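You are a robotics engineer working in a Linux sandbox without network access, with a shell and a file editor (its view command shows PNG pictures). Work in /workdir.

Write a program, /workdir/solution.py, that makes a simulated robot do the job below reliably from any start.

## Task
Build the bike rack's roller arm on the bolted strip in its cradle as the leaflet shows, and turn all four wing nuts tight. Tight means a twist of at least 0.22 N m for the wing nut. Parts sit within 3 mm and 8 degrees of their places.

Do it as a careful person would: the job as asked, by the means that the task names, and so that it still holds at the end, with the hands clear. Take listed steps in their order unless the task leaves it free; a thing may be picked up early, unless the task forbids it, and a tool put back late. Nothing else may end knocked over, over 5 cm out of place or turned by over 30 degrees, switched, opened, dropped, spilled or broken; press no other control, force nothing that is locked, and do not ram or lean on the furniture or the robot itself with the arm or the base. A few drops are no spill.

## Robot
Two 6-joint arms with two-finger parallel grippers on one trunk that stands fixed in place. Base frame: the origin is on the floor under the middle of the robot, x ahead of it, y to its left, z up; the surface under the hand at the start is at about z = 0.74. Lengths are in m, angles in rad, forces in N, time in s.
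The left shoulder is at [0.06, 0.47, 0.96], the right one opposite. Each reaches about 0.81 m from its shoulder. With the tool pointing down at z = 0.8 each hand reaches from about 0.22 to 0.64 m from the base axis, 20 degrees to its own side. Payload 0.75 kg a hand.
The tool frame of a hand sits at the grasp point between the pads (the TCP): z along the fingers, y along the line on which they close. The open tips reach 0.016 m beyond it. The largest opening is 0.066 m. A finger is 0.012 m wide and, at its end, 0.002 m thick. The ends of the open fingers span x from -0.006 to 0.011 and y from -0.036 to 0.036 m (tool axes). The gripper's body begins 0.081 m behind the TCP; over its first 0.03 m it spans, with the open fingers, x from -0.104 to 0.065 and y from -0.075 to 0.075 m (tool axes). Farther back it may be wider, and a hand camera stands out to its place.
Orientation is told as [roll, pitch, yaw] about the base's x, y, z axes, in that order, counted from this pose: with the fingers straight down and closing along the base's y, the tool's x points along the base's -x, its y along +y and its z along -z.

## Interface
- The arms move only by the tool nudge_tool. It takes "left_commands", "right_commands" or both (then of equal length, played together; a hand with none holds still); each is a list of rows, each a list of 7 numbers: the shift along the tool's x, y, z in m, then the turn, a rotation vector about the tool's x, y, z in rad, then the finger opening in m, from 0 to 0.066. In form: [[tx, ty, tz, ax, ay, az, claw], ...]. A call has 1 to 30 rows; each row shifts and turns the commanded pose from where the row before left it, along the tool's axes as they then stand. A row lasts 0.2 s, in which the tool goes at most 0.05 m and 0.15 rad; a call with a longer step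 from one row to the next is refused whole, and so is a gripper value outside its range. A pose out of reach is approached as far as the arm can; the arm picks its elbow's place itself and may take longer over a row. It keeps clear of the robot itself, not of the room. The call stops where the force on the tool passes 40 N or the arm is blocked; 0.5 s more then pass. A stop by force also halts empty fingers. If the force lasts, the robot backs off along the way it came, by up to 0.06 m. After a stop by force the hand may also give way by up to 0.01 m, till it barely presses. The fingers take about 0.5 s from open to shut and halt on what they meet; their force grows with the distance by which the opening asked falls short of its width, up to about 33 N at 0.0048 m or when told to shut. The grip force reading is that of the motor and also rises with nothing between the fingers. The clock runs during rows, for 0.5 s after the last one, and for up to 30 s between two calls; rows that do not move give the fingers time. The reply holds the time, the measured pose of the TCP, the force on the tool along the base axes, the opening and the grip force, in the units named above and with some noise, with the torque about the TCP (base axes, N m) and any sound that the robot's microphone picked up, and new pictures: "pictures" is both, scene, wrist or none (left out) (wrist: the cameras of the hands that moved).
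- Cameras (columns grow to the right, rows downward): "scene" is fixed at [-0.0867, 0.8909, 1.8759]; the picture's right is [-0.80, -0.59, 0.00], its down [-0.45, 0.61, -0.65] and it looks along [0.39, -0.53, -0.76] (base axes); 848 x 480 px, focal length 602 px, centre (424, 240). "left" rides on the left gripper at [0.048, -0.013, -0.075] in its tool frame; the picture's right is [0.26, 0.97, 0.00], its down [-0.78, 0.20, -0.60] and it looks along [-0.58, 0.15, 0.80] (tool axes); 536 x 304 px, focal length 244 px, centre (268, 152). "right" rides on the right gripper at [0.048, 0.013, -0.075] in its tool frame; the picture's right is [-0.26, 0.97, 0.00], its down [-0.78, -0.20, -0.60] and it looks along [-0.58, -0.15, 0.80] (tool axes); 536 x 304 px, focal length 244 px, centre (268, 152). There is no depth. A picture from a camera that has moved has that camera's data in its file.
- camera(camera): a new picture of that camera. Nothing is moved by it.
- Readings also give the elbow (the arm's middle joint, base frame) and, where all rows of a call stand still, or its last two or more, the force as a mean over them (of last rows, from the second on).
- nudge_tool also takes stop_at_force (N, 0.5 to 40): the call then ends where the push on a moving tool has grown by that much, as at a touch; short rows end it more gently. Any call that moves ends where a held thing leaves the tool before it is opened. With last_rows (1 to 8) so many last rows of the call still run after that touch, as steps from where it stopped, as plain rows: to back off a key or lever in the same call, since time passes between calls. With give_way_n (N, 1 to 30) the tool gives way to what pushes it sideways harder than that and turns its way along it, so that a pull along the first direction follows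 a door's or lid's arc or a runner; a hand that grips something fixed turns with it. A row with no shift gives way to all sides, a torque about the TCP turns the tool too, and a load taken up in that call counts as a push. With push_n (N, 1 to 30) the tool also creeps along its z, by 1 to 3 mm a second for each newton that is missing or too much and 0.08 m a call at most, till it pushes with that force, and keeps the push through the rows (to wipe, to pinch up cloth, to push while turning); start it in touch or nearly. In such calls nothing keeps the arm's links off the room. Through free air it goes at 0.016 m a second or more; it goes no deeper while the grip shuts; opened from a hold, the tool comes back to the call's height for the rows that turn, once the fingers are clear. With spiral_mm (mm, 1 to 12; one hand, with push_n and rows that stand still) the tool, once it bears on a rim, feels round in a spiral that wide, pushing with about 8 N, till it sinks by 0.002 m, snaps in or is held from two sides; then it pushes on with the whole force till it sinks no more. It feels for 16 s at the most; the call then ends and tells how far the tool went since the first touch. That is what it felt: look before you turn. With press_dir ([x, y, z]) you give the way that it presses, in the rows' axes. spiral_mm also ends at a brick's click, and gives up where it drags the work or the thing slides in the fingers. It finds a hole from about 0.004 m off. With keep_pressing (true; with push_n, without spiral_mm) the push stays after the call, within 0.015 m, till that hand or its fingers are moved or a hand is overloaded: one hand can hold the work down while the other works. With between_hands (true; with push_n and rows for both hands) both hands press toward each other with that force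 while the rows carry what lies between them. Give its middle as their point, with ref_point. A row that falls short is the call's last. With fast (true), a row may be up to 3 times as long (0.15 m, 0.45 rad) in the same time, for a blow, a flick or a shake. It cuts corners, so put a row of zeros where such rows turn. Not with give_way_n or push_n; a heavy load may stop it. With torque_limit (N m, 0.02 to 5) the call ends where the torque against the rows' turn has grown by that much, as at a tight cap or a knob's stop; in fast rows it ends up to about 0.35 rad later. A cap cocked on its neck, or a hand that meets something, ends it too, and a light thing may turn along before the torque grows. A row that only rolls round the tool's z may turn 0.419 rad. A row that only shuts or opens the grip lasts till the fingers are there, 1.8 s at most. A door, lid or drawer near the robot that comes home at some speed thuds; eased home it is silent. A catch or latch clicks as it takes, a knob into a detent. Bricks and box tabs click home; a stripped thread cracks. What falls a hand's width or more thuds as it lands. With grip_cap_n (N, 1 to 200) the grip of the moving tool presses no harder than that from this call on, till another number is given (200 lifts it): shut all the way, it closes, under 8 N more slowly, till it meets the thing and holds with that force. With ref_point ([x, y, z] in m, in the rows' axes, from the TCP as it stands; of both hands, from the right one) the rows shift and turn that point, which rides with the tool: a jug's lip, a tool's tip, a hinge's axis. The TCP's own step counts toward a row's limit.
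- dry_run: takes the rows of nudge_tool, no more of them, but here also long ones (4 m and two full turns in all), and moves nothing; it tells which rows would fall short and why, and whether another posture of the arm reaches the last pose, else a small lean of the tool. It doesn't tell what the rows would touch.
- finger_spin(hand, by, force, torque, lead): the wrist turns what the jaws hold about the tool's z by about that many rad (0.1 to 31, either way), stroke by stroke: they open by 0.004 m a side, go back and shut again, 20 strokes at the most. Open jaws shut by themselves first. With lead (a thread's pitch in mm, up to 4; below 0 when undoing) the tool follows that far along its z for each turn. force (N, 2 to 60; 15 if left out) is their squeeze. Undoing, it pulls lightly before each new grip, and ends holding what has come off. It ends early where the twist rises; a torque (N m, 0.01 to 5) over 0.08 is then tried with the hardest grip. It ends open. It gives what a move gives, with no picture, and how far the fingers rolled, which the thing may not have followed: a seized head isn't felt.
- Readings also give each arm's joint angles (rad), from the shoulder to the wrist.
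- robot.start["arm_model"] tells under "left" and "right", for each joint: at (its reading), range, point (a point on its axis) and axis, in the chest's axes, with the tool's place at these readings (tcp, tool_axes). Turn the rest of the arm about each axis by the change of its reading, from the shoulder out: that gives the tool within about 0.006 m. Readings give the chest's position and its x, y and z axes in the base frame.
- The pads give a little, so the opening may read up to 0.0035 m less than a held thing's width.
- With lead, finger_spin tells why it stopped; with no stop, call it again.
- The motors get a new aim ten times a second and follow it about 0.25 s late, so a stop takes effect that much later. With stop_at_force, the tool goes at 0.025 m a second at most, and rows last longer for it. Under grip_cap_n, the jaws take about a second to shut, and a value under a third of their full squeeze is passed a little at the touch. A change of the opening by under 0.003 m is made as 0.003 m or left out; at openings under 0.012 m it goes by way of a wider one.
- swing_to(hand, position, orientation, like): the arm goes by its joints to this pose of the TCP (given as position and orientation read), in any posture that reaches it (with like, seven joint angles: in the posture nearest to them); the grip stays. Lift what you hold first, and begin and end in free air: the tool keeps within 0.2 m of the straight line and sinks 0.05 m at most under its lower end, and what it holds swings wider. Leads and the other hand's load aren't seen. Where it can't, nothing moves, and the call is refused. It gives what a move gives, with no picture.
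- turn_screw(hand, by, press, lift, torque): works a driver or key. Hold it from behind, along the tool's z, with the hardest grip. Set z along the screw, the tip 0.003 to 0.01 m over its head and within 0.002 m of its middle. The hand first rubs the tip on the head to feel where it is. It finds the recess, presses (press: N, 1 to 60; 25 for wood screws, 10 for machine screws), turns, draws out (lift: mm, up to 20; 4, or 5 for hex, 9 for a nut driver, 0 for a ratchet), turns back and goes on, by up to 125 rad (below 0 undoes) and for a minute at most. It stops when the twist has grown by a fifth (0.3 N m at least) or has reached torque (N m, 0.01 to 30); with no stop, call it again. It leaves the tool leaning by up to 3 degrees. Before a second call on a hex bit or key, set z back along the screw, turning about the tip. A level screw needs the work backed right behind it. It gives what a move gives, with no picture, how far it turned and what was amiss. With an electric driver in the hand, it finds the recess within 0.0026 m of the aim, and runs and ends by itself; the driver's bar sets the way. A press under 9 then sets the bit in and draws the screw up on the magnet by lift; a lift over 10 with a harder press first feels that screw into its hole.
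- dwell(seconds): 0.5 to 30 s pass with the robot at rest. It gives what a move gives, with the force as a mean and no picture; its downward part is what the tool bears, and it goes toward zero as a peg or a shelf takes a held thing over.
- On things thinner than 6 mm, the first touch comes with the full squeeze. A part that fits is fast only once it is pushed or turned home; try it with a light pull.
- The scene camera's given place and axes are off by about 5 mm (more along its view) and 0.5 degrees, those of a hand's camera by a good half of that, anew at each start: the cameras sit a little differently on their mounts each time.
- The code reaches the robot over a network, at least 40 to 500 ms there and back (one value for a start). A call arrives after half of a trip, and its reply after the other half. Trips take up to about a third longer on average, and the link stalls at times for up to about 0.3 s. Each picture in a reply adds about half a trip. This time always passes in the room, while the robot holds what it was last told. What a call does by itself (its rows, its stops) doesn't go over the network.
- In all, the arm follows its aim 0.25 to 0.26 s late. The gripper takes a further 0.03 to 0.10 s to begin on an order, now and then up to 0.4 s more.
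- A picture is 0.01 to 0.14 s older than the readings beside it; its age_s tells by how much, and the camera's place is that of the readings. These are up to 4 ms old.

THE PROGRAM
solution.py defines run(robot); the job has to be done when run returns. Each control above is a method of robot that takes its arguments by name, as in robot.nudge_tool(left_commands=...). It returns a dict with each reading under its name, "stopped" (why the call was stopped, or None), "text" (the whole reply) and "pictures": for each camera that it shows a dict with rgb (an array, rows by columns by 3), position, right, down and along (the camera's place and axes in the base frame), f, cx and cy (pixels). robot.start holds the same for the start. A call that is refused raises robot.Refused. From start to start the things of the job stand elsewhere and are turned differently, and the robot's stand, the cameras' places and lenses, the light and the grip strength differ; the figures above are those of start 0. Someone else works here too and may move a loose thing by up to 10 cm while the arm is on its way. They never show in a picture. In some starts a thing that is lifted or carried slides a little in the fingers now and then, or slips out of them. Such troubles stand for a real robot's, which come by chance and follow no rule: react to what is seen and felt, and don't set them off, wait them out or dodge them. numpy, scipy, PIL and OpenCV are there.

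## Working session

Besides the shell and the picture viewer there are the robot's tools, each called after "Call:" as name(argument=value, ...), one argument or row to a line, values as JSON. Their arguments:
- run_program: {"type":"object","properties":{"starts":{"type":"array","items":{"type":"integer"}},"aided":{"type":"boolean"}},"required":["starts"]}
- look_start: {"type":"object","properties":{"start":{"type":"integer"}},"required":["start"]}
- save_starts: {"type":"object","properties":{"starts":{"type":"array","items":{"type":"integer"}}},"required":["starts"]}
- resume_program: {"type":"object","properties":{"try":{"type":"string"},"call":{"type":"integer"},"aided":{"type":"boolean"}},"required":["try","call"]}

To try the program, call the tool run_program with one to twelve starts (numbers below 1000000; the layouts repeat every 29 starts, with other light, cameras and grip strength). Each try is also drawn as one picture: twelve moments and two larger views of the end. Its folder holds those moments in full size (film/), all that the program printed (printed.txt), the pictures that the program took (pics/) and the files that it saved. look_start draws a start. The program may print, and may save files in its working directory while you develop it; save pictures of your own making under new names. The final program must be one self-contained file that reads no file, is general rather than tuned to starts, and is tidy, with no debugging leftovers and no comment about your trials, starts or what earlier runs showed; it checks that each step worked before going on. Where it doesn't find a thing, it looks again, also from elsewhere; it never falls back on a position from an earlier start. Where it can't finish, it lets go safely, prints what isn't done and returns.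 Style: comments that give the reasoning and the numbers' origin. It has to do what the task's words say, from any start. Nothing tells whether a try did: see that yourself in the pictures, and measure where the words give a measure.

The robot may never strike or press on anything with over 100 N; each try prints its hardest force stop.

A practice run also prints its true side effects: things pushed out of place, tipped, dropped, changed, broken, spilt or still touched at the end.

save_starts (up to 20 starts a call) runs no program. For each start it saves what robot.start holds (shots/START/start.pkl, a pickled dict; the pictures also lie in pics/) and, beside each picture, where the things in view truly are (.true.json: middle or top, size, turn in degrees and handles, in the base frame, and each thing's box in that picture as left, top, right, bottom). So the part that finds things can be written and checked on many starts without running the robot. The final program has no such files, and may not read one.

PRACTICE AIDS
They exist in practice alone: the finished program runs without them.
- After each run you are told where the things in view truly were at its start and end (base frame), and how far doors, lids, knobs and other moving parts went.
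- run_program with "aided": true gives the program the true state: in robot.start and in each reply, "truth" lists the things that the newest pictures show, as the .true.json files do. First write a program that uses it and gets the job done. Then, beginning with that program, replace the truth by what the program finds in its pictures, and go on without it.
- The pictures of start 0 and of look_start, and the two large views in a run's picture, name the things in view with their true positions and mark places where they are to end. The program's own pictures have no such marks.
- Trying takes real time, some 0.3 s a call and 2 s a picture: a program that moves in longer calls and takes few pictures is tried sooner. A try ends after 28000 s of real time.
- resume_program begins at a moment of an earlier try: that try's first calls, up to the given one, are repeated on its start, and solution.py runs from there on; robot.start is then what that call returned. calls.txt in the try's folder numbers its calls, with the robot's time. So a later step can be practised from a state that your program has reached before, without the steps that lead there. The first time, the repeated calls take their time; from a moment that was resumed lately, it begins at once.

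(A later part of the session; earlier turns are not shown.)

```bash
cd /workdir; cat src/05_bench.py src/06_fit.py
```

```text
# ---------------------------------------------------------------- the bench and the calibration

# Sizes as measured in pictures. Heights count from a table at 0.74; its true height goes into the
# calibration. Each fixture has its own axes, y along the strips.
TABLE, BOARD_TOP, STRIP_TOP, BOLT_TOP = 0.74, 0.749, 0.783, 0.88
STRIP = np.array([0.0381, 0.5334, 0.015])
BOLT_Y = np.array([0.2415, 0.0, -0.07, -0.2415])
CRADLE, SPARE, LEFT_BOARD, RIGHT_BOARD = range(4)          # SPARE: the top strip on its rest
PEGS = np.array([[x, y, 0.763] for x in (-0.105, -0.035, 0.035, 0.105) for y in (-0.033, 0.033)])


def block(fixture, kind, x, y, size_x, size_y, foot, top):
    return fixture, kind, np.array([x, y, (foot + top) / 2]), np.array([size_x, size_y, top - foot]) / 2


BLOCKS = ([block(CRADLE, "strip", 0, 0, *STRIP[:2], 0.768, STRIP_TOP),
           block(CRADLE, "plate", 0, 0, 0.075, 0.58, TABLE, 0.76),
           block(SPARE, "strip", 0, 0, *STRIP[:2], 0.761, 0.776),
           block(SPARE, "stop", 0, 0, 0.05, 0.3, TABLE, 0.746),
           block(LEFT_BOARD, "plate", 0, 0, 0.28, 0.125, TABLE, BOARD_TOP),
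           block(RIGHT_BOARD, "plate", 0, 0, 0.28, 0.125, TABLE, BOARD_TOP)]
          + [block(CRADLE, "stop", 0, y, 0.05, 0.016, 0.76, 0.78) for y in (-0.276, 0.276)]
          + [block(CRADLE, "stop", x, y, 0.014, 0.05, 0.76, 0.78) for x in (-0.027, 0.027) for y in (-0.165, 0.165)]
          + [block(SPARE, "stop", 0, y, 0.044, 0.02, 0.746, 0.761) for y in (-0.135, 0.135)]
          + [block(CRADLE, "bolt", 0, y, 0.008, 0.008, STRIP_TOP, BOLT_TOP) for y in BOLT_Y])
PLAY_SIZE = np.array([0.002, 0.002, 0.002, 0.0006, 0.0006, 0.0008])


def rim(half, spacing):
    """Points round a box's top, with the level normal that points outward."""
    points, normals = [], []
    for k in (0, 1):
        count = max(2, int(2 * half[1 - k] / spacing))
        for side in (-1, 1):
            normal = side * np.eye(3)[k]
            along = ((np.arange(count) + 0.5) / count * 2 - 1)[:, None] * np.eye(3)[1 - k]
            points.append((normal + along + UP) * half)
            normals.append(np.tile(normal, (count, 1)))
    return np.vstack(points), np.vstack(normals)


def find_edges(view, image, points, normals, alongs, reach, fingers=False):
    """Seeks, within `reach` pixels across each model edge, where the image falls fastest on the way out.
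    Gives the pixels found, the picture's normals there, and the steps relative to the bright side (0: not seen)."""
    uv = view.project(points)
    tangent = unit(view.project(points + 1e-4 * alongs) - uv)
    across = tangent[:, ::-1] * [1, -1]
    across *= np.sign(dot(view.project(points + 1e-4 * normals) - uv, across))[:, None]
    offsets = np.arange(-reach - 1, reach + 1.01, 0.5)
    line = uv[:, None] + across[:, None] * offsets[:, None]
    profile = sum(sample(image, line + k * tangent[:, None]) for k in (-1, 0, 1))
    fall = (profile[:, :-4] - profile[:, 4:]) / (np.abs(profile).max(1, keepdims=True) + 3)
    best = fall.argmax(1)
    inner = np.clip(best, 1, fall.shape[1] - 2)
    a, b, c = (fall[np.arange(len(fall)), inner + k] for k in (-1, 0, 1))
    offset = offsets[inner + 2] + 0.25 * np.clip((a - c) / (a - 2 * b + c - 1e-9), -1, 1)
    seen = (best == inner) & (fingers | (sample(view.free, line).min(1) > 0.99))
    return uv + across * offset[:, None], across, b * seen


def fit_mount(arm, views):
    """Sets the camera's place on its mount so that the fingertips appear where the pictures show them.
    Gives these six numbers and their information matrix."""
    for reach in (12, 6, 2):
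        found = []
        for view in views:
            view.update()
            local, normal, along = fingertip_lines(view.width)
            uv, across, step = find_edges(view, -blur(view.rgb[..., 1], 0.7), view.tool.out(local),
                                          normal @ view.tool.R.T, along @ view.tool.R.T, reach, fingers=True)
            found.append(np.c_[local, uv, across][step > 0.15])
        found = np.vstack(found)

        def misses(mount):
            error = np.r_[arm.error[:13], mount]
            pixels = dot(views[0].project(found[:, :3], arm.true_mount(error)) - found[:, 3:5], found[:, 5:])
            return np.r_[pixels / 0.25, mount / ERROR_SIZE[13:] * len(views) ** 0.5]

        fit = least_squares(misses, arm.error[13:], loss="soft_l1", x_scale=ERROR_SIZE[13:])
        arm.error[13:] = fit.x
    # All views show the same fingers, so together they count as one picture.
    return fit.x, fit.jac.T @ fit.jac / len(views)


MAP_STEP = 0.004
MAP = np.stack(np.meshgrid(np.arange(180), np.arange(425), indexing="ij"), -1) * MAP_STEP + (0.15, -0.85)


def mosaic(views, tint, z):
    """A map of one tint at a height, pieced together from the views; near ones count most."""
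    points = np.dstack([MAP, np.full(MAP.shape[:2], z)])
    total = weights = 0
    for view in views:
        uv = view.project(points)
        weight = sample(view.free, uv) * (0.4 / norm(points - view.camera.p)) ** 4
        total, weights = total + weight * sample(tint(view), uv), weights + weight
    return total / (weights + 0.02)


def beyond(place, size, cells=MAP):
    """How far the map's cells lie outside a rectangle at this x, y and yaw."""
    return (np.abs((cells - place[:2]) @ about(2, place[2])[:2, :2]) - np.array(size[:2]) / 2).max(-1)


def best_rectangle(evidence, size, yaws):
    """The x, y and yaw at which a rectangle holds the most of a map's evidence, with the least just outside."""
    reach = int((norm(size) / 2 + 0.02) / MAP_STEP)
    cells = np.stack(np.meshgrid(*[np.arange(-reach, reach + 1) * MAP_STEP] * 2, indexing="ij"), -1)
    best, place = 0.2, None
    for yaw in yaws:
        outside = beyond((0, 0, yaw), size, cells)
        kernel = np.select([outside < 0, outside < 0.016], [1.0, -0.7]) / (outside < 0).sum()
        score = cv2.filter2D(evidence.astype(np.float32), -1, kernel.astype(np.float32), borderType=cv2.BORDER_CONSTANT)
        if score.max() > best:
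            best, place = score.max(), np.r_[MAP.reshape(-1, 2)[score.argmax()], yaw]
    if place is None:
        raise Trouble("a strip or a peg board is not to be seen")
    return place


class Bench:
    """Where the fixtures stand, found together with the arms' errors from the fixtures' edges."""

    def __init__(self, arms):
        self.arms = arms
        self.places = np.zeros((4, 3))                  # x, y and yaw of each fixture
        self.bleed = np.zeros((len(arms), 2))           # pixels by which pale and slate edges seem to lie outward
        self.blocks = list(BLOCKS)
        self.mounts = {}                                # each arm's camera mount as the fingertips tell it

    def frame(self, fixture):
        x, y, yaw = self.places[fixture]
        return Pose((x, y, 0), about(2, yaw))

    def bolt(self, index, z=BOLT_TOP):
        return self.frame(CRADLE).out([0, BOLT_Y[index], z])

    def first_hit(self, eye, points):
        """The share of the way from the eye to each point at which a fixture is met (inf: none)."""
        hit = np.full(len(points), np.inf)
        for fixture, _, centre, half in self.blocks:
            frame = self.frame(fixture)
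            start = frame.into(eye) - centre
            way = frame.into(points) - centre - start + 1e-12
            a, b = (-half - start) / way, (half - start) / way
            enter, leave = np.minimum(a, b).max(1), np.maximum(a, b).min(1)
            hit = np.where((enter < leave) & (enter > 0), np.minimum(hit, enter), hit)
        return hit

    def edges(self, view, reach, fixtures):
        """Measures the strips' tops against their darker ground, and the slate plates' outlines against the table."""
        found = []
        eye = view.camera.p
        for fixture, kind, centre, half in self.blocks:
            if fixture not in fixtures or kind not in ("strip", "plate"):
                continue
            frame = self.frame(fixture)
            local, normal = rim(half, 0.005)
            local, normal = local + centre, normal @ frame.R.T
            if kind == "plate":             # where its side faces the camera, the outline is the plate's foot
                local[dot(eye - frame.out(local), normal) > 0, 2] = TABLE
            points = frame.out(local)
            clear = (self.first_hit(eye, points + 0.002 * normal) > (0.995 if kind == "strip" else 1.0)) \
                & (self.first_hit(eye, points) > 0.995) & (norm(points - eye) < 0.6)
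            if kind == "plate":
                ground = eye + (points + 0.002 * normal - eye) * ((TABLE - eye[2]) / (points[:, 2:] - eye[2]))
                clear &= self.first_hit(eye, ground) > 1
            if not clear.any():
                continue
            local, normal, points = local[clear], normal[clear], points[clear]
            image = blur(view.rgb[..., 2], 0.7) if kind == "strip" else -blur(view.rgb[..., 0], 0.7)
            uv, across, step = find_edges(view, image, points, normal, np.cross(normal, UP), reach)
            inside, outside = uv - 2.5 * across, uv + 2.5 * across
            if kind == "strip":
                good = sample(view.light, inside) > sample(view.light, outside) + 0.1
                good &= sample(view.blue, inside) > 0.15
            else:
                good = (sample(view.blue, inside) > 0.35) & (sample(view.blue, outside) < 0.35)
            good &= step > 0.08
            count = good.sum()
            found.append(np.c_[np.full(count, fixture), np.full(count, kind == "plate"), local[good], uv[good], across[good]])
        return np.vstack(found) if found else np.zeros((0, 9))

    def misfit(self, view, edges):
        """Each edge's error in pixels, and its slopes against the view's play and the shared unknowns."""
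        fixture, slate = edges[:, 0].astype(int), edges[:, 1].astype(int)
        arm, index, count = view.arm, self.arms.index(view.arm), len(ERROR_SIZE)
        lever = apply(about(2, self.places[fixture, 2]), edges[:, 2:5])
        points = lever + self.places[fixture] * [1, 1, 0]
        across, local = edges[:, 7:], view.camera.into(points)
        error = dot(view.project(points) - edges[:, 5:7], across) + self.bleed[index, slate]
        slope = (np.c_[across, -dot(across, local[:, :2]) / local[:, 2]] * view.f / local[:, 2:]) @ view.camera.R.T
        by_play = -np.c_[np.cross(points - view.tool.p, slope), slope]
        trial = arm.error + np.vstack([np.zeros(count), 1e-6 * np.eye(count)])
        cameras = arm.true_pose(view.q, trial) @ arm.true_mount(trial)
        twist = np.c_[turn_vector(cameras.R[1:] @ cameras.R[0].T), cameras.p[1:] - cameras.p[0]] / 1e-6
        shared = np.zeros((len(edges), len(self.arms) * (count + 2) + 12))
        rows, first = np.arange(len(edges)), index * (count + 2)
        shared[:, first:first + count] = -np.c_[np.cross(points - view.camera.p, slope), slope] @ twist.T
        shared[rows, first + count + slate] = 1
        for k, column in enumerate([slope[:, 0], slope[:, 1], np.cross(lever, slope)[:, 2]]):
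            shared[rows, 3 * fixture + k - 12] = column
        return error, by_play, shared

    def adjust(self, views, reaches, fixtures=range(4), arms=True, moved=range(4)):
        """Robust least squares over the edges, sought anew within each reach. It fits each view's play,
        the places of the fixtures in `moved` and, with `arms`, the arms' errors. Gives the share of edges that fit."""
        count = len(ERROR_SIZE)
        prior = np.r_[np.tile(np.r_[ERROR_SIZE, 0.5, 0.5], len(self.arms)), np.tile([0.05, 0.05, 0.2], 4)] ** -2.0
        free = np.r_[np.full(len(prior) - 12, arms), np.repeat([k in moved for k in range(4)], 3)]
        for reach in reaches:
            found = [self.edges(view, reach, fixtures) for view in views]
            for _ in range(3):
                now = np.r_[np.c_[[arm.error for arm in self.arms], self.bleed].ravel(), np.zeros(12)]
                matrix, pull, kept, errors = np.diag(prior), -prior * now, [], []
                for arm, (mount, information) in self.mounts.items():
                    part = self.arms.index(arm) * (count + 2) + np.arange(13, 19)
                    matrix[np.ix_(part, part)] = information
                    pull[part] = information @ (mount - arm.error[13:])
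                for view, edges in zip(views, found):
                    error, by_play, shared = self.misfit(view, edges)
                    # Neighbouring edge points err alike, so each counts as no better than 0.8 pixel.
                    scale = max(0.5, reach / 4)
                    weight = 1 / (1 + (error / scale) ** 2) / max(0.8, scale) ** 2
                    own = np.linalg.inv(by_play.T * weight @ by_play + np.diag(PLAY_SIZE ** -2))
                    own_pull = -by_play.T @ (weight * error) - view.play / PLAY_SIZE ** 2
                    link = shared.T * weight @ by_play
                    matrix += shared.T * weight @ shared - link @ own @ link.T
                    pull += -shared.T @ (weight * error) - link @ own @ own_pull
                    kept.append((own, own_pull, link))
                    errors.append(error)
                step = np.zeros(len(prior))
                step[free] = np.linalg.solve(matrix[np.ix_(free, free)], pull[free])
                self.places += step[-12:].reshape(4, 3)
                for k, (arm, change) in enumerate(zip(self.arms, step[:-12].reshape(-1, count + 2))):
                    arm.error = arm.error + change[:count]
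                    self.bleed[k] += change[count:]
                for view, (own, own_pull, link) in zip(views, kept):
                    view.play = view.play + own @ (own_pull - link.T @ step)
                    view.update()
        errors = np.concatenate(errors)
        return (np.abs(errors) < 0.8).sum() / max(len(errors), 1)

    @staticmethod
    def rough_wrist(arm, views):
        """A first guess at the wrist's three offsets: those at which all views put the slate plates in one place."""
        grid = np.stack(np.meshgrid(np.arange(0.24, 0.72, 0.008), arm.sign * np.arange(-0.2, 0.7, 0.008), 0.75), -1).reshape(-1, 3)
        for sigma in (8, 3):
            layers = [np.dstack([blur(v.slate() * v.free, sigma) / (blur(v.free, sigma) + 1e-3), v.free]) for v in views]

            def discord(offsets):
                arm.error[3:6] = offsets
                for view in views:
                    view.update()
                value, weight = np.array([sample(layer, v.project(grid)) for v, layer in zip(views, layers)]).T
                mean = (value * weight).sum(1, keepdims=True) / (weight.sum(1, keepdims=True) + 1e-6)
                pairs = weight * (weight.sum(1, keepdims=True) > 1.5)
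                return (pairs * (value - mean) ** 2).sum() / ((pairs * value ** 2).sum() + 1e-6)

            start = arm.error[3:6].copy()
            discord(minimize(discord, start, method="Nelder-Mead",
                             options=dict(initial_simplex=start + sigma / 160 * np.eye(4, 3), xatol=1e-3, fatol=1e-4)).x)

    def locate(self, views):
        """Finds the fixtures in maps of the pale wood and of the slate plates."""
        pale, slate = mosaic(views, View.pale, 0.78), mosaic(views, View.slate, 0.75)
        pale[np.abs(MAP[..., 1]) > 0.62] = 0            # both hands have to reach the strips
        strips = []
        for _ in range(2):
            strips.append(best_rectangle(pale, STRIP, np.arange(-0.4, 0.41, 0.015)))
            pale[beyond(strips[-1], STRIP) < 0.015] = 0
        # The bolted strip has its cradle all round it.
        strips.sort(key=lambda place: -slate[np.abs(beyond(place, STRIP) - 0.01) < 0.01].mean())
        for fixture, place in zip((CRADLE, SPARE), strips):
            self.places[fixture] = place
            slate[beyond(place, STRIP) < 0.025] = 0
        for fixture, side in ((LEFT_BOARD, 1), (RIGHT_BOARD, -1)):
            own_side = side * (MAP[..., 1] - self.places[CRADLE, 1]) > 0.1
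            self.places[fixture] = best_rectangle(slate * own_side, (0.28, 0.125), np.arange(-0.6, 0.61, 0.03))


# ---------------------------------------------------------------- fitting a shape to edges in pictures

def slide(size, ways=np.eye(3)[:2]):
    """Ways in which a pose is unsure: each row a turn vector and a shift of one standard deviation."""
    return np.c_[np.zeros((len(ways), 3)), size * np.array(ways)]


def twist(size, ways=(UP,)):
    return np.c_[size * np.array(ways), np.zeros((len(ways), 3))]


def moved(pose, change):
    return pose.turned(change[:3]).shifted(change[3:])


class Trace:
    """The edges that some pictures show across a body's contour, up to `reach` pixels to either side."""

    STEP = 0.5

    def __init__(self, body, views, reach, others=(), most=160):
        shape, pose = body.shape, body.pose
        self.offsets = np.arange(-reach, reach + 0.01, self.STEP)
        slopes, profiles, holes = [np.zeros((0, 6))], [np.zeros((0, len(self.offsets), 2))], [np.zeros(0, bool)]
        for view in views:
            eye = view.camera.p
            shown = shape.contour(pose.into(eye))
            points = pose.out(shape.points[shown])
            keep = sample(view.free, view.project(points)) > 0.99
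            for other in others:
                keep[keep] = ~other.hides(eye, points[keep] + 0.002 * unit(eye - points[keep]))
            shown = shown[keep]
            shown = shown[np.linspace(0, len(shown) - 1, min(most, len(shown))).astype(int)]
            points = pose.out(shape.points[shown])
            uv, local = view.project(points), view.camera.into(points)
            tangent = unit(view.project(points + 1e-4 * shape.along[shown] @ pose.R.T) - uv)
            across = tangent[:, ::-1] * [1, -1]
            line = uv[:, None] + across[:, None] * np.arange(-reach - 1, reach + 1.01, self.STEP)[:, None]
            colour = sum(sample(view.smooth, line + k * tangent[:, None]) for k in (-1.2, 0, 1.2)) / 3
            change, mean = colour[:, 4:] - colour[:, :-4], (colour[:, 4:] + colour[:, :-4]) / 2 + 10
            # Shading changes only the brightness, so a change of hue counts for more.
            hue = change - dot(change, unit(mean))[..., None] * unit(mean)
            size = np.sqrt(dot(change, change) + 8 * dot(hue, hue)) * (sample(view.free, line)[:, 2:-2] > 0.5)
            profiles.append(np.dstack([size, size / norm(mean)]))
            slope = (np.c_[across, -dot(across, local[:, :2]) / local[:, 2]] * view.f / local[:, 2:]) @ view.camera.R.T
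            slopes.append(np.c_[np.cross(points - pose.p, slope), slope])
            holes.append(shape.hole[shown])
        self.slope, self.hole, g = np.vstack(slopes), np.concatenate(holes), np.vstack(profiles)
        a, b, c, contrast = g[:, :-2, 0], g[:, 1:-1, 0], g[:, 2:, 0], g[:, 1:-1, 1]
        strength = np.where((b > a) & (b >= c), ramp(contrast, 0.025, 0.1) * (0.6 + 0.4 * ramp(contrast, 0.1, 0.5)), 0)
        place = self.offsets[1:-1] + self.STEP / 2 * np.clip((a - c) / (a - 2 * b + c - 1e-9), -1, 1)
        best = np.argsort(-strength, 1)[:, :2 + int(reach / 2)]
        self.place, self.strength = np.take_along_axis(place, best, 1), np.take_along_axis(strength, best, 1)

    def match(self, offsets, sigma):
        return self.strength * np.exp(-0.5 * ((self.place - offsets[..., None]) / sigma) ** 2)

    def scores(self, changes, sigma):
        """For many changes of pose: by how much the contour meets edges more than it would by chance."""
        table = self.match(self.offsets[:, None], sigma).max(-1).T
        table = np.pad(table - table.mean(1, keepdims=True), ((0, 0), (1, 1)))
        cell = np.clip(np.round((changes @ self.slope.T - self.offsets[0]) / self.STEP) + 1, 0, table.shape[1] - 1)
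        return table[np.arange(len(table)), cell.astype(int)].sum(-1)


class Fit:
    """A body's pose fitted to pictures. `unsure` holds the ways in which the first guess may be off
    (see slide and twist); `share` tells how much of the contour in view lies on edges."""

    def __init__(self, body, views, unsure, others=(), tries=1500, stages=3):
        unsure = np.vstack(unsure)
        self.shape, amounts = body.shape, np.zeros(len(unsure))
        self.pose, self.share, self.count, self.doubt = body.pose, 0.0, 0, unsure.T @ unsure
        distance = min(norm(view.camera.p - body.pose.p) for view in views)
        size = norm(unsure[:, 3:]).max() + min(body.shape.radius, 0.04) * norm(unsure[:, :3]).max()
        reach = int(np.clip(2.2 * size * views[0].f / distance, 4, 22))
        for stage in range(stages):
            trace = Trace(Body(self.shape, self.pose), views, reach, others)
            self.count = len(trace.slope)
            if self.count < 8:
                return
            slope, step, sigma = trace.slope @ unsure.T, np.zeros(len(unsure)), max(1.0, reach / 8)
            if stage == 0:
                guesses = np.random.default_rng(0).normal(size=(tries, len(unsure))) * 1.2
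                guesses[0] = 0
                score = trace.scores(guesses @ unsure, 1.3 * sigma) - 0.005 * self.count * dot(guesses, guesses)
                steps = guesses[np.argsort(-score)[:4]]
            else:
                steps = step[None]
            # Mean shift: each point is drawn to the edges near it. Neighbouring points err alike,
            # so against the first guess each counts as good to 1.5 pixels only.
            for width in (1.3 * sigma, sigma, sigma, 0.8 * sigma, 0.8 * sigma):
                match = trace.match(steps @ slope.T, width)
                weight = match.max(-1) / 1.5 ** 2
                target = (match ** 2 * trace.place).sum(-1) / ((match ** 2).sum(-1) + 1e-30)
                matrix = np.einsum("hn,ni,nj->hij", weight, slope, slope) + np.eye(len(unsure))
                steps = np.linalg.solve(matrix, ((weight * target) @ slope - amounts)[..., None])[..., 0]
            met = trace.match(steps @ slope.T, max(0.9, 0.6 * sigma)).max(-1)
            best = (met.mean(-1) - 0.005 * dot(steps + amounts, steps + amounts)).argmax()
            amounts += steps[best]
            self.pose, self.share = moved(self.pose, steps[best] @ unsure), met[best].mean()
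            self.doubt = unsure.T @ np.linalg.inv(matrix[best]) @ unsure
            reach = max(4, reach // 2)
        self.off = norm(amounts)
```

```bash
cd /workdir; cat src/07_parts.py src/08_world.py
```

```text
# ---------------------------------------------------------------- the parts

class Kind:
    """A kind of part, with its hole along z and its origin in the middle. `width` is what the fingers span.
    The sizes are those measured in close pictures; `bevel` is what its rounded edges take off the visible length."""

    def __init__(self, name, width, length, sides=24, bevel=0.0006, shape=None):
        self.name, self.width, self.length, self.sides = name, width, length, sides
        end = length / 2 - bevel
        self.shape = shape or Shape([prism(width / 2, -end, end, sides)],
                                    [((0, 0, way * length / 2), 0.0043, way) for way in (1, -1)], 0.003)
        self.skin = np.vstack([solid.skin(0.008) for solid in self.shape.solids])


WING = np.array([(7.0, -8.8), (10.7, -8.7), (19.5, 1.7), (19.0, 8.2), (15.7, 10.2), (11.3, 8.0), (6.7, -1.0)]) / 1000
NUT = Kind("wing nut", 0.039, 0.022, sides=2, shape=Shape(
    [prism(0.0078, -0.011, -0.0016)] + [Solid([[x, way * y, z] for y, z in WING for x in (-0.0015, 0.0015)]) for way in (1, -1)],
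    [((0, 0, -0.011), 0.0042, -1), ((0, 0, -0.0016), 0.0042, 1)], 0.0015))
WASHER = Kind("washer", 0.024, 0.005)
ROLLER = Kind("roller", 0.035, 0.06)
PULLEY = Kind("pulley", 0.05, 0.014)
SHORT = Kind("short spacer", 0.0353, 0.028, sides=8, bevel=0.0003)
LONG = Kind("long spacer", 0.0353, 0.071, sides=8, bevel=0.0003)

BOLT_TIP = BOLT_TOP + 0.003             # a part first touches the bolt's rounded end here
STRIP_SEEN = np.outer(STRIP / 2 + [0.0004, 0.0004, 0], (-1, 1))      # the bright wood seems a little larger than it is


def strip_shape(origin, within=np.inf):
    """The top strip, with its origin this far along it."""
    return Shape([box(STRIP_SEEN[0], STRIP_SEEN[1] - origin, STRIP_SEEN[2])],
                 [((0, y - origin, way * STRIP[2] / 2), 0.0043, way) for y in BOLT_Y for way in (1, -1)], 0.004, within)


STRIP_SHAPE = strip_shape(0)
# Each hand deals with its own end of the top strip, as a part whose origin is in the end hole.
STRIP_ENDS = {index: Kind("top strip", STRIP[0], STRIP[2], shape=strip_shape(BOLT_Y[index], 0.16)) for index in (0, 3)}


def bolt_site(index, strip_top):
    """One bolt with the strip that it stands out of; the origin is the bolt's top."""
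    foot = strip_top - BOLT_TOP
    strip = box(STRIP_SEEN[0], STRIP_SEEN[1] - BOLT_Y[index], (foot - STRIP[2], foot))
    bolts = [prism(0.00385, foot, 0, at=(0, y - BOLT_Y[index])) for y in BOLT_Y]
    return Shape([strip] + bolts, [((0, y - BOLT_Y[index], foot), 0.0048, 1) for y in BOLT_Y],
                 [0.005] + [0.002 if k == index else 0.005 for k in range(4)], within=0.19)


BUILT_TOP = STRIP_TOP + LONG.length + STRIP[2]          # the top strip's upper face, once it is on
BOLT_SITES = [[bolt_site(index, top) for index in range(4)] for top in (STRIP_TOP, BUILT_TOP)]


def fixture_shape(fixture, kinds):
    return [box(*np.c_[centre - half, centre + half]) for owner, kind, centre, half in BLOCKS if owner == fixture and kind in kinds]


BOLTED_SHAPE = Shape(fixture_shape(CRADLE, ["strip"]) + [prism(0.004, STRIP_TOP, BOLT_TIP, 12, (0, y)) for y in BOLT_Y], spacing=0.006)
CRADLE_SHAPE = Shape(fixture_shape(CRADLE, ["plate", "stop"]), spacing=0.006)
REST_SHAPE = Shape(fixture_shape(SPARE, ["stop"]), spacing=0.006)
BOARD_SHAPE = Shape(fixture_shape(LEFT_BOARD, ["plate"]) + [prism(0.003, BOARD_TOP, z, 12, (x, y)) for x, y, z in PEGS],
                    spacing=[0.006] + [0.002] * len(PEGS))
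# The leaflet is an A3 sheet on a tent-shaped stand; its origin is under the middle of its lower edge.
LEAFLET_SHAPE = Shape([Solid([[x, y, z] for x, z in ((0, TABLE), (0.135, 1.0), (0.2, TABLE)) for y in (-0.21, 0.21)])], spacing=0.008)
# The plate that carries the arms, and the arms' turrets.
STAND_SHAPE = Shape([box((-0.3, 0.195), (-0.62, 0.62), (0.7, 0.84))] + [prism(0.09, 0.84, 1.0, 12, (0.06, y)) for y in (-0.47, 0.47)], spacing=1)
HAND_BULK = Shape([box((-0.11, 0.07), (-0.08, 0.08), (-0.24, 0.02))], spacing=1)

# What goes on which bolt, step by step as the leaflet shows.
STACKING = [[(WASHER, 0), (WASHER, 3), (SHORT, 2)],
            [(ROLLER, 0), (ROLLER, 3), (PULLEY, 2)],
            [(WASHER, 0), (WASHER, 3), (SHORT, 2)],
            [(LONG, 1)]]


class Part(Body):
    def __init__(self, kind, pose):
        super().__init__(kind.shape, pose)
        self.kind = kind
        self.score, self.views = 1.0, []        # how well it was recognised, and in which views
        self.failures = 0                       # a cost for what has gone wrong with it
        self.turns = 0.0                        # of a nut on a bolt: how far it has been turned
        self.stops = 0                          # how often it has been put down on its way


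# ---------------------------------------------------------------- the world and moves through it

def hand_skin():
    """Points all over one finger (shut, on the +y side) and over the rest of the left hand, in the tool's axes."""
    blade, knuckle = (Solid(hull) for hull in finger_hulls(0)[:2])
    fine, coarse = blade.skin(0.0035), blade.skin(0.008)
    finger = np.vstack([fine[fine[:, 2] > -0.008], coarse[coarse[:, 2] <= -0.008], knuckle.skin(0.011)])
    rail = box((-0.026, 0.026), (-0.075, 0.075), (-0.1, -0.079))
    bracket = box((-0.106, -0.028), (-0.024, 0.024), (-0.135, -0.095))
    camera = box((0.026, 0.065), (-0.025, -0.001), (-0.095, -0.068))
    body = np.vstack([solid.skin(0.011) for solid in (rail, bracket, camera)] + [prism(0.042, -0.23, -0.11, 12).skin(0.025)])
    return finger, body


FINGER_SKIN, PALM_SKIN = hand_skin()
SAFE_HEIGHT = 0.915         # above this, nothing but the leaflet is in the way


def hand_points(arm, opening, held=None):
    """The hand's points, and the margin for each: none at the fingertips, 7 mm where the model is rough."""
    finger = FINGER_SKIN + [0, opening / 2, 0]
    points = np.vstack([finger, finger * [1, -1, 1], PALM_SKIN * [1, arm.sign, 1]])
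    margin = np.interp(points[:, 2], [-0.08, -0.04, 0.005], [0.007, 0.004, 0.0])
    if held is None:
        return points, margin
    return np.vstack([points, held.pose.out(held.kind.skin)]), np.r_[margin, np.zeros(len(held.kind.skin))]


@functools.cache
def fingers_shape(width):
    return Shape([Solid(hull) for hull in finger_hulls(width)], spacing=1)


def backed(pose, distance):
    """A tool pose drawn back along its fingers."""
    return pose.shifted(-np.asarray(distance)[..., None] * pose.z)


def parking(arm):
    """Out of the other arm's way, near its own shoulder."""
    return Pose((0.25, 0.45 * arm.sign, 1.05), TOOL_DOWN)


class World:
    """What is known to stand where."""

    def __init__(self, arms, bench):
        self.arms, self.bench = arms, bench
        self.bolted = Body(BOLTED_SHAPE, bench.frame(CRADLE))
        self.cradle = Body(CRADLE_SHAPE, bench.frame(CRADLE))
        self.rest = Body(REST_SHAPE, bench.frame(SPARE))
        self.top_strip = Body(STRIP_SHAPE, bench.frame(SPARE).shifted([0, 0, 0.7685]))
        self.boards = [Body(BOARD_SHAPE, bench.frame(board)) for board in (LEFT_BOARD, RIGHT_BOARD)]
        self.others = [Body(STAND_SHAPE, Pose())]
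        self.loose = []
        self.stacks = [[] for _ in BOLT_Y]
        self.strip_on = False

    def bodies(self, but=()):
        found = [self.bolted, self.cradle, self.rest, self.top_strip] + self.boards + self.others + self.loose + sum(self.stacks, [])
        return [body for body in found if body not in but]

    def bolt(self, index):
        """The pose of a bolt's top."""
        return self.bolted.pose @ Pose((0, BOLT_Y[index], BOLT_TOP))

    def move_cradle(self, shift, yaw, pivot):
        """Notes that the cradle has moved, with all that it carries."""
        for body in [self.bolted, self.cradle] + sum(self.stacks, []) + [self.top_strip] * self.strip_on:
            body.pose = body.pose.turned(yaw * UP, pivot).shifted(shift * [1, 1, 0])

    def note_bolt(self, index, point):
        """Follows the loose cradle where a bolt is seen farther off than the arms' errors explain.
        A push on an end bolt swings it about its other end."""
        known = self.bolt(index).p
        if norm((point - known)[:2]) > 0.004:
            self.move_cradle(point - known, (known - point)[0] / (2 * BOLT_Y[index]) if index in STRIP_ENDS else 0, known)

    def seat(self, index, kind):
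        """The height at which the next part's underside comes to rest. A nut first rests on the thread's start, 7 mm under the tip."""
        return BOLT_TIP - 0.007 if kind is NUT else STRIP_TOP + sum(part.kind.length for part in self.stacks[index])

    def floor(self, points):
        """The height of the table or board under points."""
        on_board = np.any([(np.abs(board.pose.into(points)[..., :2]) < (0.14, 0.0625)).all(-1) for board in self.boards], 0)
        return np.where(on_board, BOARD_TOP, TABLE)

    def on_floor(self, tools, opening):
        """Tool poses raised until no fingertip is in the table or a board, and by how much."""
        tips = tools.out([[x, way * (opening / 2 + y), 0.016] for x in (-0.0016, 0.008) for y in (0, 0.0028) for way in (1, -1)])
        rise = np.maximum((self.floor(tips) - tips[..., 2]).max(-1), 0)
        return tools.shifted(rise[..., None] * UP), rise

    def free_spots(self, room):
        """Points of the table in front of the cradle with this much room round them."""
        points = self.cradle.pose.out([[x, y, TABLE] for x in (-0.11, -0.16) for y in np.arange(-0.3, 0.31, 0.05)])
        return points[np.min([body.gap(points + 0.005 * UP, 0.1) for body in self.bodies()], 0) > room]

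    def clearance(self, arm, poses, opening, held=None, but=(), also=(), cap=0.03):
        """For each tool pose, the least distance between the hand (with what it holds) and anything else."""
        points, margin = hand_points(arm, opening, held)
        flat = poses.out(points).reshape(-1, 3)
        gap = np.minimum(flat[:, 2] - TABLE, cap)
        for body in self.bodies(but) + list(also):
            gap = np.minimum(gap, body.gap(flat, cap))
        return (gap.reshape(-1, len(points)) - margin).min(1)

    def is_clear(self, arm, path):
        """Whether a path of motor angles keeps 15 mm from everything, or at least draws away from tight ends."""
        fine = np.vstack([np.linspace(a, b, 3, endpoint=False) for a, b in zip(path[:-1], path[1:])] + [path[-1:]])
        poses = arm.true_pose(fine)
        gaps = self.clearance(arm, poses, arm.width, arm.held, also=[Body(HAND_BULK, other.pose) for other in self.arms if other is not arm])
        gone = np.r_[0, np.cumsum(norm(np.diff(poses.p, axis=0)))]
        wanted = np.minimum(np.minimum(gaps[0] + 0.2 * gone, gaps[-1] + 0.2 * (gone[-1] - gone)), 0.015)
        return (gaps > wanted - 0.002).all()

    def raised(self, arm, pose):
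        """The motor angles along the straight way up from a pose, until the hand is over the bolts."""
        rise = max(SAFE_HEIGHT - pose.out(hand_points(arm, arm.width, arm.held)[0])[:, 2].min(), 0)
        heights = np.linspace(0, rise, int(rise / 0.025) + 2)
        return np.clip(arm.motors_for(pose.shifted(heights[:, None] * UP)), JOINT_LOW - 0.12, JOINT_HIGH + 0.05)

    def go(self, arm, goal):
        """Takes the tool to a pose: directly if that way is clear, else up, across and down."""
        direct = arm.joint_path(arm.q, arm.motors_for(goal))
        legs = [direct]
        if not self.is_clear(arm, np.vstack([arm.q, direct])):
            up, down = self.raised(arm, arm.pose), self.raised(arm, goal)[::-1]
            for pull in np.arange(0, 0.91, 0.15):
                # Leaning the shoulder back lifts the hand; the bend fades out toward both ends.
                across = arm.joint_path(up[-1], down[0])
                across = np.linspace(up[-1], down[0], len(across) + 1 + int(20 * pull))
                across[:, 1] = np.maximum(across[:, 1] - pull * np.sin(np.linspace(0, np.pi, len(across))) ** 0.7, JOINT_LOW[1])
                if self.is_clear(arm, across):
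                    break
            else:
                raise Trouble("no clear way for the arm")
            legs = [leg[1:] for leg in (up, across, down) if np.abs(leg[-1] - leg[0]).max() > 1e-4]
        for leg in legs:
            arm.follow(leg)

    def park(self, arm):
        if norm(arm.pose.p - parking(arm).p) > 0.04:
            self.go(arm, parking(arm))
```

```bash
cd /workdir; cat src/09_plan.py
```

```text
# ---------------------------------------------------------------- choosing grasps

PAD_X = 0.003           # the middle of the fingertips, along the tool's x
NO_WAY = np.inf         # the cost of what can't be done
PUT_DOWN = 1.2          # the cost of putting a part down on the way; a grasp without any drawback costs 0
# Where a nut can be pinched, in its axes: the middle, the way its hub or wing runs, and the width there.
PINCHES = [((0, 0, -0.0063), (0, 1, 0), 0.016)] + [((0, way * 0.0125, 0), (0, way * 0.56, 0.83), 0.01) for way in (1, -1)]


def opening_for(width):
    return min(width + 0.012, OPEN)


def lean_of(poses):
    return angle_between(poses.z, -UP)


def pad_margin(points):
    """How far inside a fingertip's outline points of the tool's axes lie."""
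    x, back = points[..., 0], 0.0157 - points[..., 2]
    return np.min([back, 0.008 + 0.2 * back - x, x + 0.0016 + 0.36 * back], 0)


def wing_cost(grasps):
    """The more of both wing tips the pads cover, the firmer a nut sits in them."""
    tips = [[x, way * 0.0193, z] for way in (1, -1) for x in (-0.001, 0.001) for z in np.linspace(0.002, 0.008, 5)]
    covered = ramp(pad_margin(grasps.inv().out(tips)), -0.0005, 0.002).reshape(-1, 2, 10).mean(2).min(1)
    return np.where(covered > 0.3, 2 * (1 - covered) ** 2 + 0.5 * np.abs(grasps.R[:, 0, 1]), NO_WAY)


def reach_cost(arm, poses, rise):
    """What it costs an arm to work at these poses and to rise from them: nothing while its joints are well inside their limits."""
    low, high = (arm.inverse(poses.shifted(height * UP)) - arm.error[:6] for height in (0, rise))
    room = np.minimum(joint_room(low), joint_room(high) + 0.08)
    smooth = np.abs(high - low)[..., 3] < 0.9
    return np.where((room > 0.02) & smooth, 4 * np.maximum(0.22 - room, 0), NO_WAY)


def table_cost(arm, tools):
    """The same for poses near the table, where upright fingers that close level are best."""
    cost = reach_cost(arm, tools, 0.1) + 0.8 * lean_of(tools) ** 2 + 2 * tools.R[..., 2, 1] ** 2
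    return np.where(arm.room(backed(tools, 0.045)) > 0, cost, NO_WAY)


def resting(kind, foot, turned):
    """The pose of a part with these axes that touches a level surface, its middle over a point of it."""
    return Pose(foot - (kind.shape.corners @ turned[2]).min() * UP, turned)


def any_stop(world, arm, kind, grasp):
    """A pose on the free table for a part in this grasp, with the fingers about upright. None if there is none."""
    turned = TOOL_DOWN @ grasp.R.T
    if kind is not NUT:     # on its end or on its side, whichever is nearer
        z = turned[:, 2]
        turned = axes(z * ([0, 0, 1] if abs(z[2]) > 0.6 else [1, 1, 0]), turned[:, 1])
    stops = [resting(kind, foot, about(2, yaw) @ turned) for foot in world.free_spots(0.05) for yaw in np.arange(8) * np.pi / 4]
    # A lying nut is taken from its wings' side, so these should point sideways, to the nearer shoulder.
    cost = np.array([table_cost(arm, stop @ grasp) + abs(norm(stop.p - arm.shoulder) - 0.47)
                     - (kind is NUT) * stop.z[1] * np.sign(stop.p[1]) for stop in stops])
    clear = (stops[k] for k in np.argsort(cost) if cost[k] < NO_WAY
             and world.clearance(arm, (stops[k] @ grasp).shifted(0.01 * UP)[None], opening_for(kind.width))[0] > 0.004)
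    return next(clear, None)


class Grasps:
    """All ways to hold a kind of part, as tool poses in the part's axes. The fingers always close across the
    hole's axis, so that the hole stays free; a nut is held by its wing tips. A `style` is a lean of the fingers
    against that axis with a place of the pads on the part. Turns of the part multiply each style."""

    def __init__(self, kind):
        end = kind.length / 2
        # A hold: the height on the part, the place on the pads (the tool's x and z) that meets it there, and a cost.
        if kind is NUT:
            holds = [(0.005, PAD_X + x, z, 0.0) for x in (-0.0025, 0, 0.0025) for z in (0.0125, 0.0095, 0.0065)]
        elif end < 0.01:
            holds = [(0.0, PAD_X, 0.0135, 0.3), (0.0, PAD_X, 0.0105, 0.0)]
        else:
            upper = max(end - 0.014, 0.0)
            holds = [(upper, PAD_X, 0.002, 0.0), (upper, PAD_X, 0.008, 0.15), (upper, PAD_X, 0.012, 0.7), (end - 0.008, PAD_X, 0.008, 0.35)]
        lean, height, x, z, cost = np.array([(a, *hold) for a in np.radians(np.arange(-120, 121, 7.5)) for hold in holds]).T
        tool = about(1, -lean) @ TOOL_DOWN
        self.styles = Pose(height[:, None] * UP - apply(tool, np.c_[x, 0 * x, z]), tool)
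        if kind is NUT:     # friction holds a nut whose wings are askew by 10 degrees
            turns = about(2, np.add.outer([0, np.pi], [-0.17, 0, 0.17]).ravel())
        else:
            turns = about(2, np.linspace(0, 2 * np.pi, 8 if kind.sides == 8 else 36, endpoint=False))
            turns = np.vstack([turns, about(0, np.pi) @ turns])
        self.style, which = (index.ravel() for index in np.indices((len(lean), len(turns))))
        self.turn = turns[which]
        self.poses = Pose(np.zeros(3), self.turn) @ self.styles[self.style]
        self.cost = cost[self.style]


GRASPS = {kind: Grasps(kind) for kind in (WASHER, ROLLER, PULLEY, SHORT, LONG, NUT)}


class Move:
    """A part with the arm that takes it, the grasp (the tool's pose in the part's axes), the width that the fingers
    close on, and the pose at which it is put down (None: on the bolt)."""

    def __init__(self, cost, part=None, arm=None, grasp=None, width=None, stop=None):
        self.cost, self.part, self.arm, self.grasp, self.width, self.stop = cost, part, arm, grasp, width, stop


class Planner:
    """Weighs the ways to get a part of one kind from where it lies onto a bolt."""

    def __init__(self, world, kind, index):
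        self.world, self.kind, self.index, self.grasps = world, kind, index, GRASPS[kind]
        self.style_cost = functools.cache(lambda arm, style: self.setting(arm, self.grasps.styles[style], 4)[0])
        self.least_cost = functools.cache(lambda arm: self.hovers(arm, self.grasps.styles[:, None])[1].min(1))

    def options(self, arm, pose):
        """The grasps that an arm can reach on a part lying at this pose: their numbers, the tool's poses, and a first cost."""
        index = np.flatnonzero(self.grasps.poses.z @ pose.R[2] < -0.5)
        tools, short = self.world.on_floor(pose @ self.grasps.poses[index], opening_for(self.kind.width))
        cost = table_cost(arm, tools) + self.grasps.cost[index] + (wing_cost(pose.inv() @ tools) if self.kind is NUT else 300 * short)
        good = (cost < NO_WAY) & (short < (0.004 if self.kind is NUT else 0.001))
        return index[good], tools[good], cost[good]

    def hovers(self, arm, grasp):
        """The tool poses that hold the part over the bolt, all round it, with a first cost for each."""
        bolt = self.world.bolt(self.index).p
        tools = Pose((*bolt[:2], BOLT_TIP + self.kind.length / 2), about(2, np.arange(48) * np.pi / 24)) @ grasp
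        # The camera has to look down at the strip to tell where the bolt is. A nut needs the best of views, as it sits on the tip only.
        sight = (tools.R @ arm.mount.z)[..., 2]
        cost = reach_cost(arm, tools.shifted(-0.008 * UP), 0.045) + 0.35 * lean_of(tools) ** 2 + 4 * np.maximum(sight + 0.35, 0)
        return tools, np.where((self.kind is NUT) & (lean_of(tools) > 0.7), NO_WAY, cost)

    def setting(self, arm, grasp, tries=8):
        """The best way to set the part, held by this grasp, on the bolt: its cost, the tool's axes, and the height
        to which the part's underside can be lowered."""
        world, kind = self.world, self.kind
        seat = world.seat(self.index, kind)
        tools, cost = self.hovers(arm, grasp)
        drops = np.linspace(0, BOLT_TIP - seat, int((BOLT_TIP - seat) / 0.007) + 2)
        best = (NO_WAY, None, None)
        for k in np.argsort(cost)[:2 * tries:2]:
            if cost[k] >= best[0]:
                break
            down = tools[k].shifted(-drops[:, None] * UP)
            gap = np.minimum(world.clearance(arm, down, opening_for(kind.width)), world.clearance(arm, down, kind.width))
            free = np.logical_and.accumulate((gap > 0.003) & (arm.room(down) > 0)).sum()
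            if free and drops[free - 1] >= min(0.018, drops[-1]):
                fall = drops[-1] - drops[free - 1]
                total = cost[k] + 15 * max(fall - 0.02, 0)
                if total < best[0]:
                    best = (total, tools.R[k], seat + fall)
        return best

    def crowding(self, arm, part, tools, width):
        """The cost of what stands near the hand at these poses on a part, and on its way to them."""
        world, wide = self.world, opening_for(width)
        cost = np.where(world.clearance(arm, tools, wide, but=[part]) > -0.0005, 0.0, NO_WAY)
        # The fingertips may touch the table. With the hand 4 mm higher, what is left near it stands beside it.
        lifted = tools.shifted(0.004 * UP)
        gap = np.full(len(cost), 0.01)
        for poses, opening, but in ((lifted, wide, []), (lifted, width, [part]), (backed(lifted, 0.015), wide, []),
                                    (backed(lifted, 0.04), wide, []), (lifted.shifted(0.02 * UP), wide, [part])):
            live = np.flatnonzero((cost < NO_WAY) & (gap > 0.0012))
            if len(live):
                gap[live] = np.minimum(gap[live], world.clearance(arm, poses[live], opening, but=but))
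        return np.where(gap > 0.0012, cost + 250 * np.maximum(0.004 - gap, 0), NO_WAY)

    def direct(self, arm, part, limit):
        """The cheapest grasp on a part that also sets it on the bolt. The dear checks are made in order of promise."""
        index, tools, cost = self.options(arm, part.pose)
        style = self.grasps.style[index]
        bound = cost + self.least_cost(arm)[style]
        order, best = np.argsort(bound), Move(limit)
        for first in range(0, min(len(order), 800), 20):
            batch = order[first:first + 20]
            batch = batch[bound[batch] < best.cost]
            if len(batch) == 0:
                break
            for k, crowded in zip(batch, self.crowding(arm, part, tools[batch], self.kind.width)):
                if bound[k] + crowded < best.cost and cost[k] + crowded + self.style_cost(arm, style[k]) < best.cost:
                    best = Move(cost[k] + crowded + self.style_cost(arm, style[k]), part, arm, part.pose.inv() @ tools[k], self.kind.width)
        return best

    def onward(self, pose):
        """A first cost of taking the part from this pose to the bolt."""
        options = [(arm, *self.options(arm, pose)) for arm in self.world.arms]
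        return min((cost + self.least_cost(arm)[self.grasps.style[index]]).min(initial=NO_WAY) for arm, index, _, cost in options)

    def stops(self):
        """Poses on the free table at which a part can be put down, with the cost of going on from there."""
        kind, stops = self.kind, []
        yaws = about(2, np.arange(12) * np.pi / 6)
        for foot in self.world.free_spots(kind.shape.radius * 0.6 + 0.035):
            if kind is NUT:
                # A nut's weight is so low that it falls onto its foot from a tilt of up to 45 degrees.
                onward = min(self.onward(resting(kind, foot, yaw)) for yaw in yaws[:6:2])
                stops += [(onward + extra, resting(kind, foot, yaw @ about(1, tilt)))
                          for yaw in yaws for tilt, extra in ((0, 0), (0.25, 0.05), (0.45, 0.3), (0.6, 0.9))]
            else:
                turns = [yaws[0]] + [yaw @ about(0, np.pi / 2) for yaw in yaws[:6] if kind.length > kind.width]
                stops += [(self.onward(pose), pose) for pose in (resting(kind, foot, turned) for turned in turns)]
        return sorted(stops, key=lambda stop: stop[0])

    def detour(self, arm, part, limit):
        """The cheapest move of a part to a place on the table from which the job goes on well."""
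        kind, grasps, best = self.kind, self.grasps, Move(limit)
        index, tools, cost = self.options(arm, part.pose)
        few = np.argsort(cost)[:500]
        if len(few) == 0:
            return best
        cost[few] += self.crowding(arm, part, tools[few], kind.width)
        # Only the style matters for putting down, so the cheapest grasp of each will do.
        pick, pick_cost = np.zeros(len(grasps.styles.p), int), np.full(len(grasps.styles.p), NO_WAY)
        for k in few[np.argsort(-cost[few])]:
            pick[grasps.style[index[k]]], pick_cost[grasps.style[index[k]]] = k, cost[k] + PUT_DOWN
        for onward, pose in self.stops:
            if onward + pick_cost.min() >= best.cost:
                break
            down, down_tools, down_cost = self.options(arm, pose)
            # Putting down needs less care than taking, so it counts half.
            total = onward + pick_cost[grasps.style[down]] + 0.5 * down_cost
            batch = np.argsort(total)[:12]
            batch = batch[total[batch] < best.cost]
            if len(batch):
                total = total[batch] + 0.5 * self.crowding(arm, Part(kind, pose), down_tools[batch].shifted(0.002 * UP), kind.width)
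                if total.min() < best.cost:
                    put = down[batch[total.argmin()]]
                    take = pick[grasps.style[put]]
                    best = Move(total.min(), part, arm, part.pose.inv() @ tools[take], kind.width,
                                pose @ Pose(R=grasps.turn[put] @ grasps.turn[index[take]].T))
        return best

    def rescue(self, arm, nut, limit):
        """A nut that lies against a peg or over a board's edge can't be taken by its wing tips.
        It is pinched by its hub or by one wing and laid on the free table."""
        world, best = self.world, Move(limit)
        leans = np.radians(np.arange(-40, 41, 10))
        for middle, along, width in PINCHES if self.kind is NUT else ():
            level = axes(-UP, np.outer([1, -1], np.cross(UP, nut.pose.R @ along)))
            turns = (level[:, None, None] @ about(1, leans)[:, None] @ about(0, leans[2:-2])).reshape(-1, 3, 3)
            point = nut.pose.out(middle)
            pads = [[PAD_X + x, 0, z] for x in (-0.002, 0, 0.002) for z in (0.01, 0.013)]
            tools = Pose(np.vstack([point - apply(turns, pad) for pad in pads]), np.vstack([turns] * len(pads)))
            tools = world.on_floor(tools, opening_for(width))[0]
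            # Two more moves follow this one. The hub is the surer hold.
            cost = 2 * PUT_DOWN + 0.7 + 80 * (0.016 - width) + table_cost(arm, tools) + 250 * np.maximum(0.004 - pad_margin(tools.inv().out([point])[:, 0]), 0)
            few = np.argsort(cost)[:120]
            cost = cost[few] + self.crowding(arm, nut, tools[few], width)
            if cost.min() < best.cost:
                best = Move(cost.min(), nut, arm, nut.pose.inv() @ tools[few[cost.argmin()]], width)
        if best.part:
            best.stop = any_stop(world, arm, NUT, best.grasp)
        return best if best.stop else Move(limit)

    def plan(self, parts):
        """Chooses one of these parts, an arm and a grasp. If no arm can bring it to the bolt well in one go,
        it also chooses a pose on the table at which the part is to be put down first."""
        best = Move(NO_WAY)
        for way, least in ((self.direct, 0), (self.rescue, 3.1), (self.detour, 2.0)):
            for part, arm in sorted(((part, arm) for part in parts for arm in self.world.arms),
                                    key=lambda pair: norm(pair[0].pose.p - pair[1].shoulder)):
                extra = part.failures + (1.5 * part.stops if least else 0)
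                if best.cost > least + extra:
                    move = way(arm, part, best.cost - extra)
                    if move.part:
                        best, move.cost = move, move.cost + extra
        return best
```

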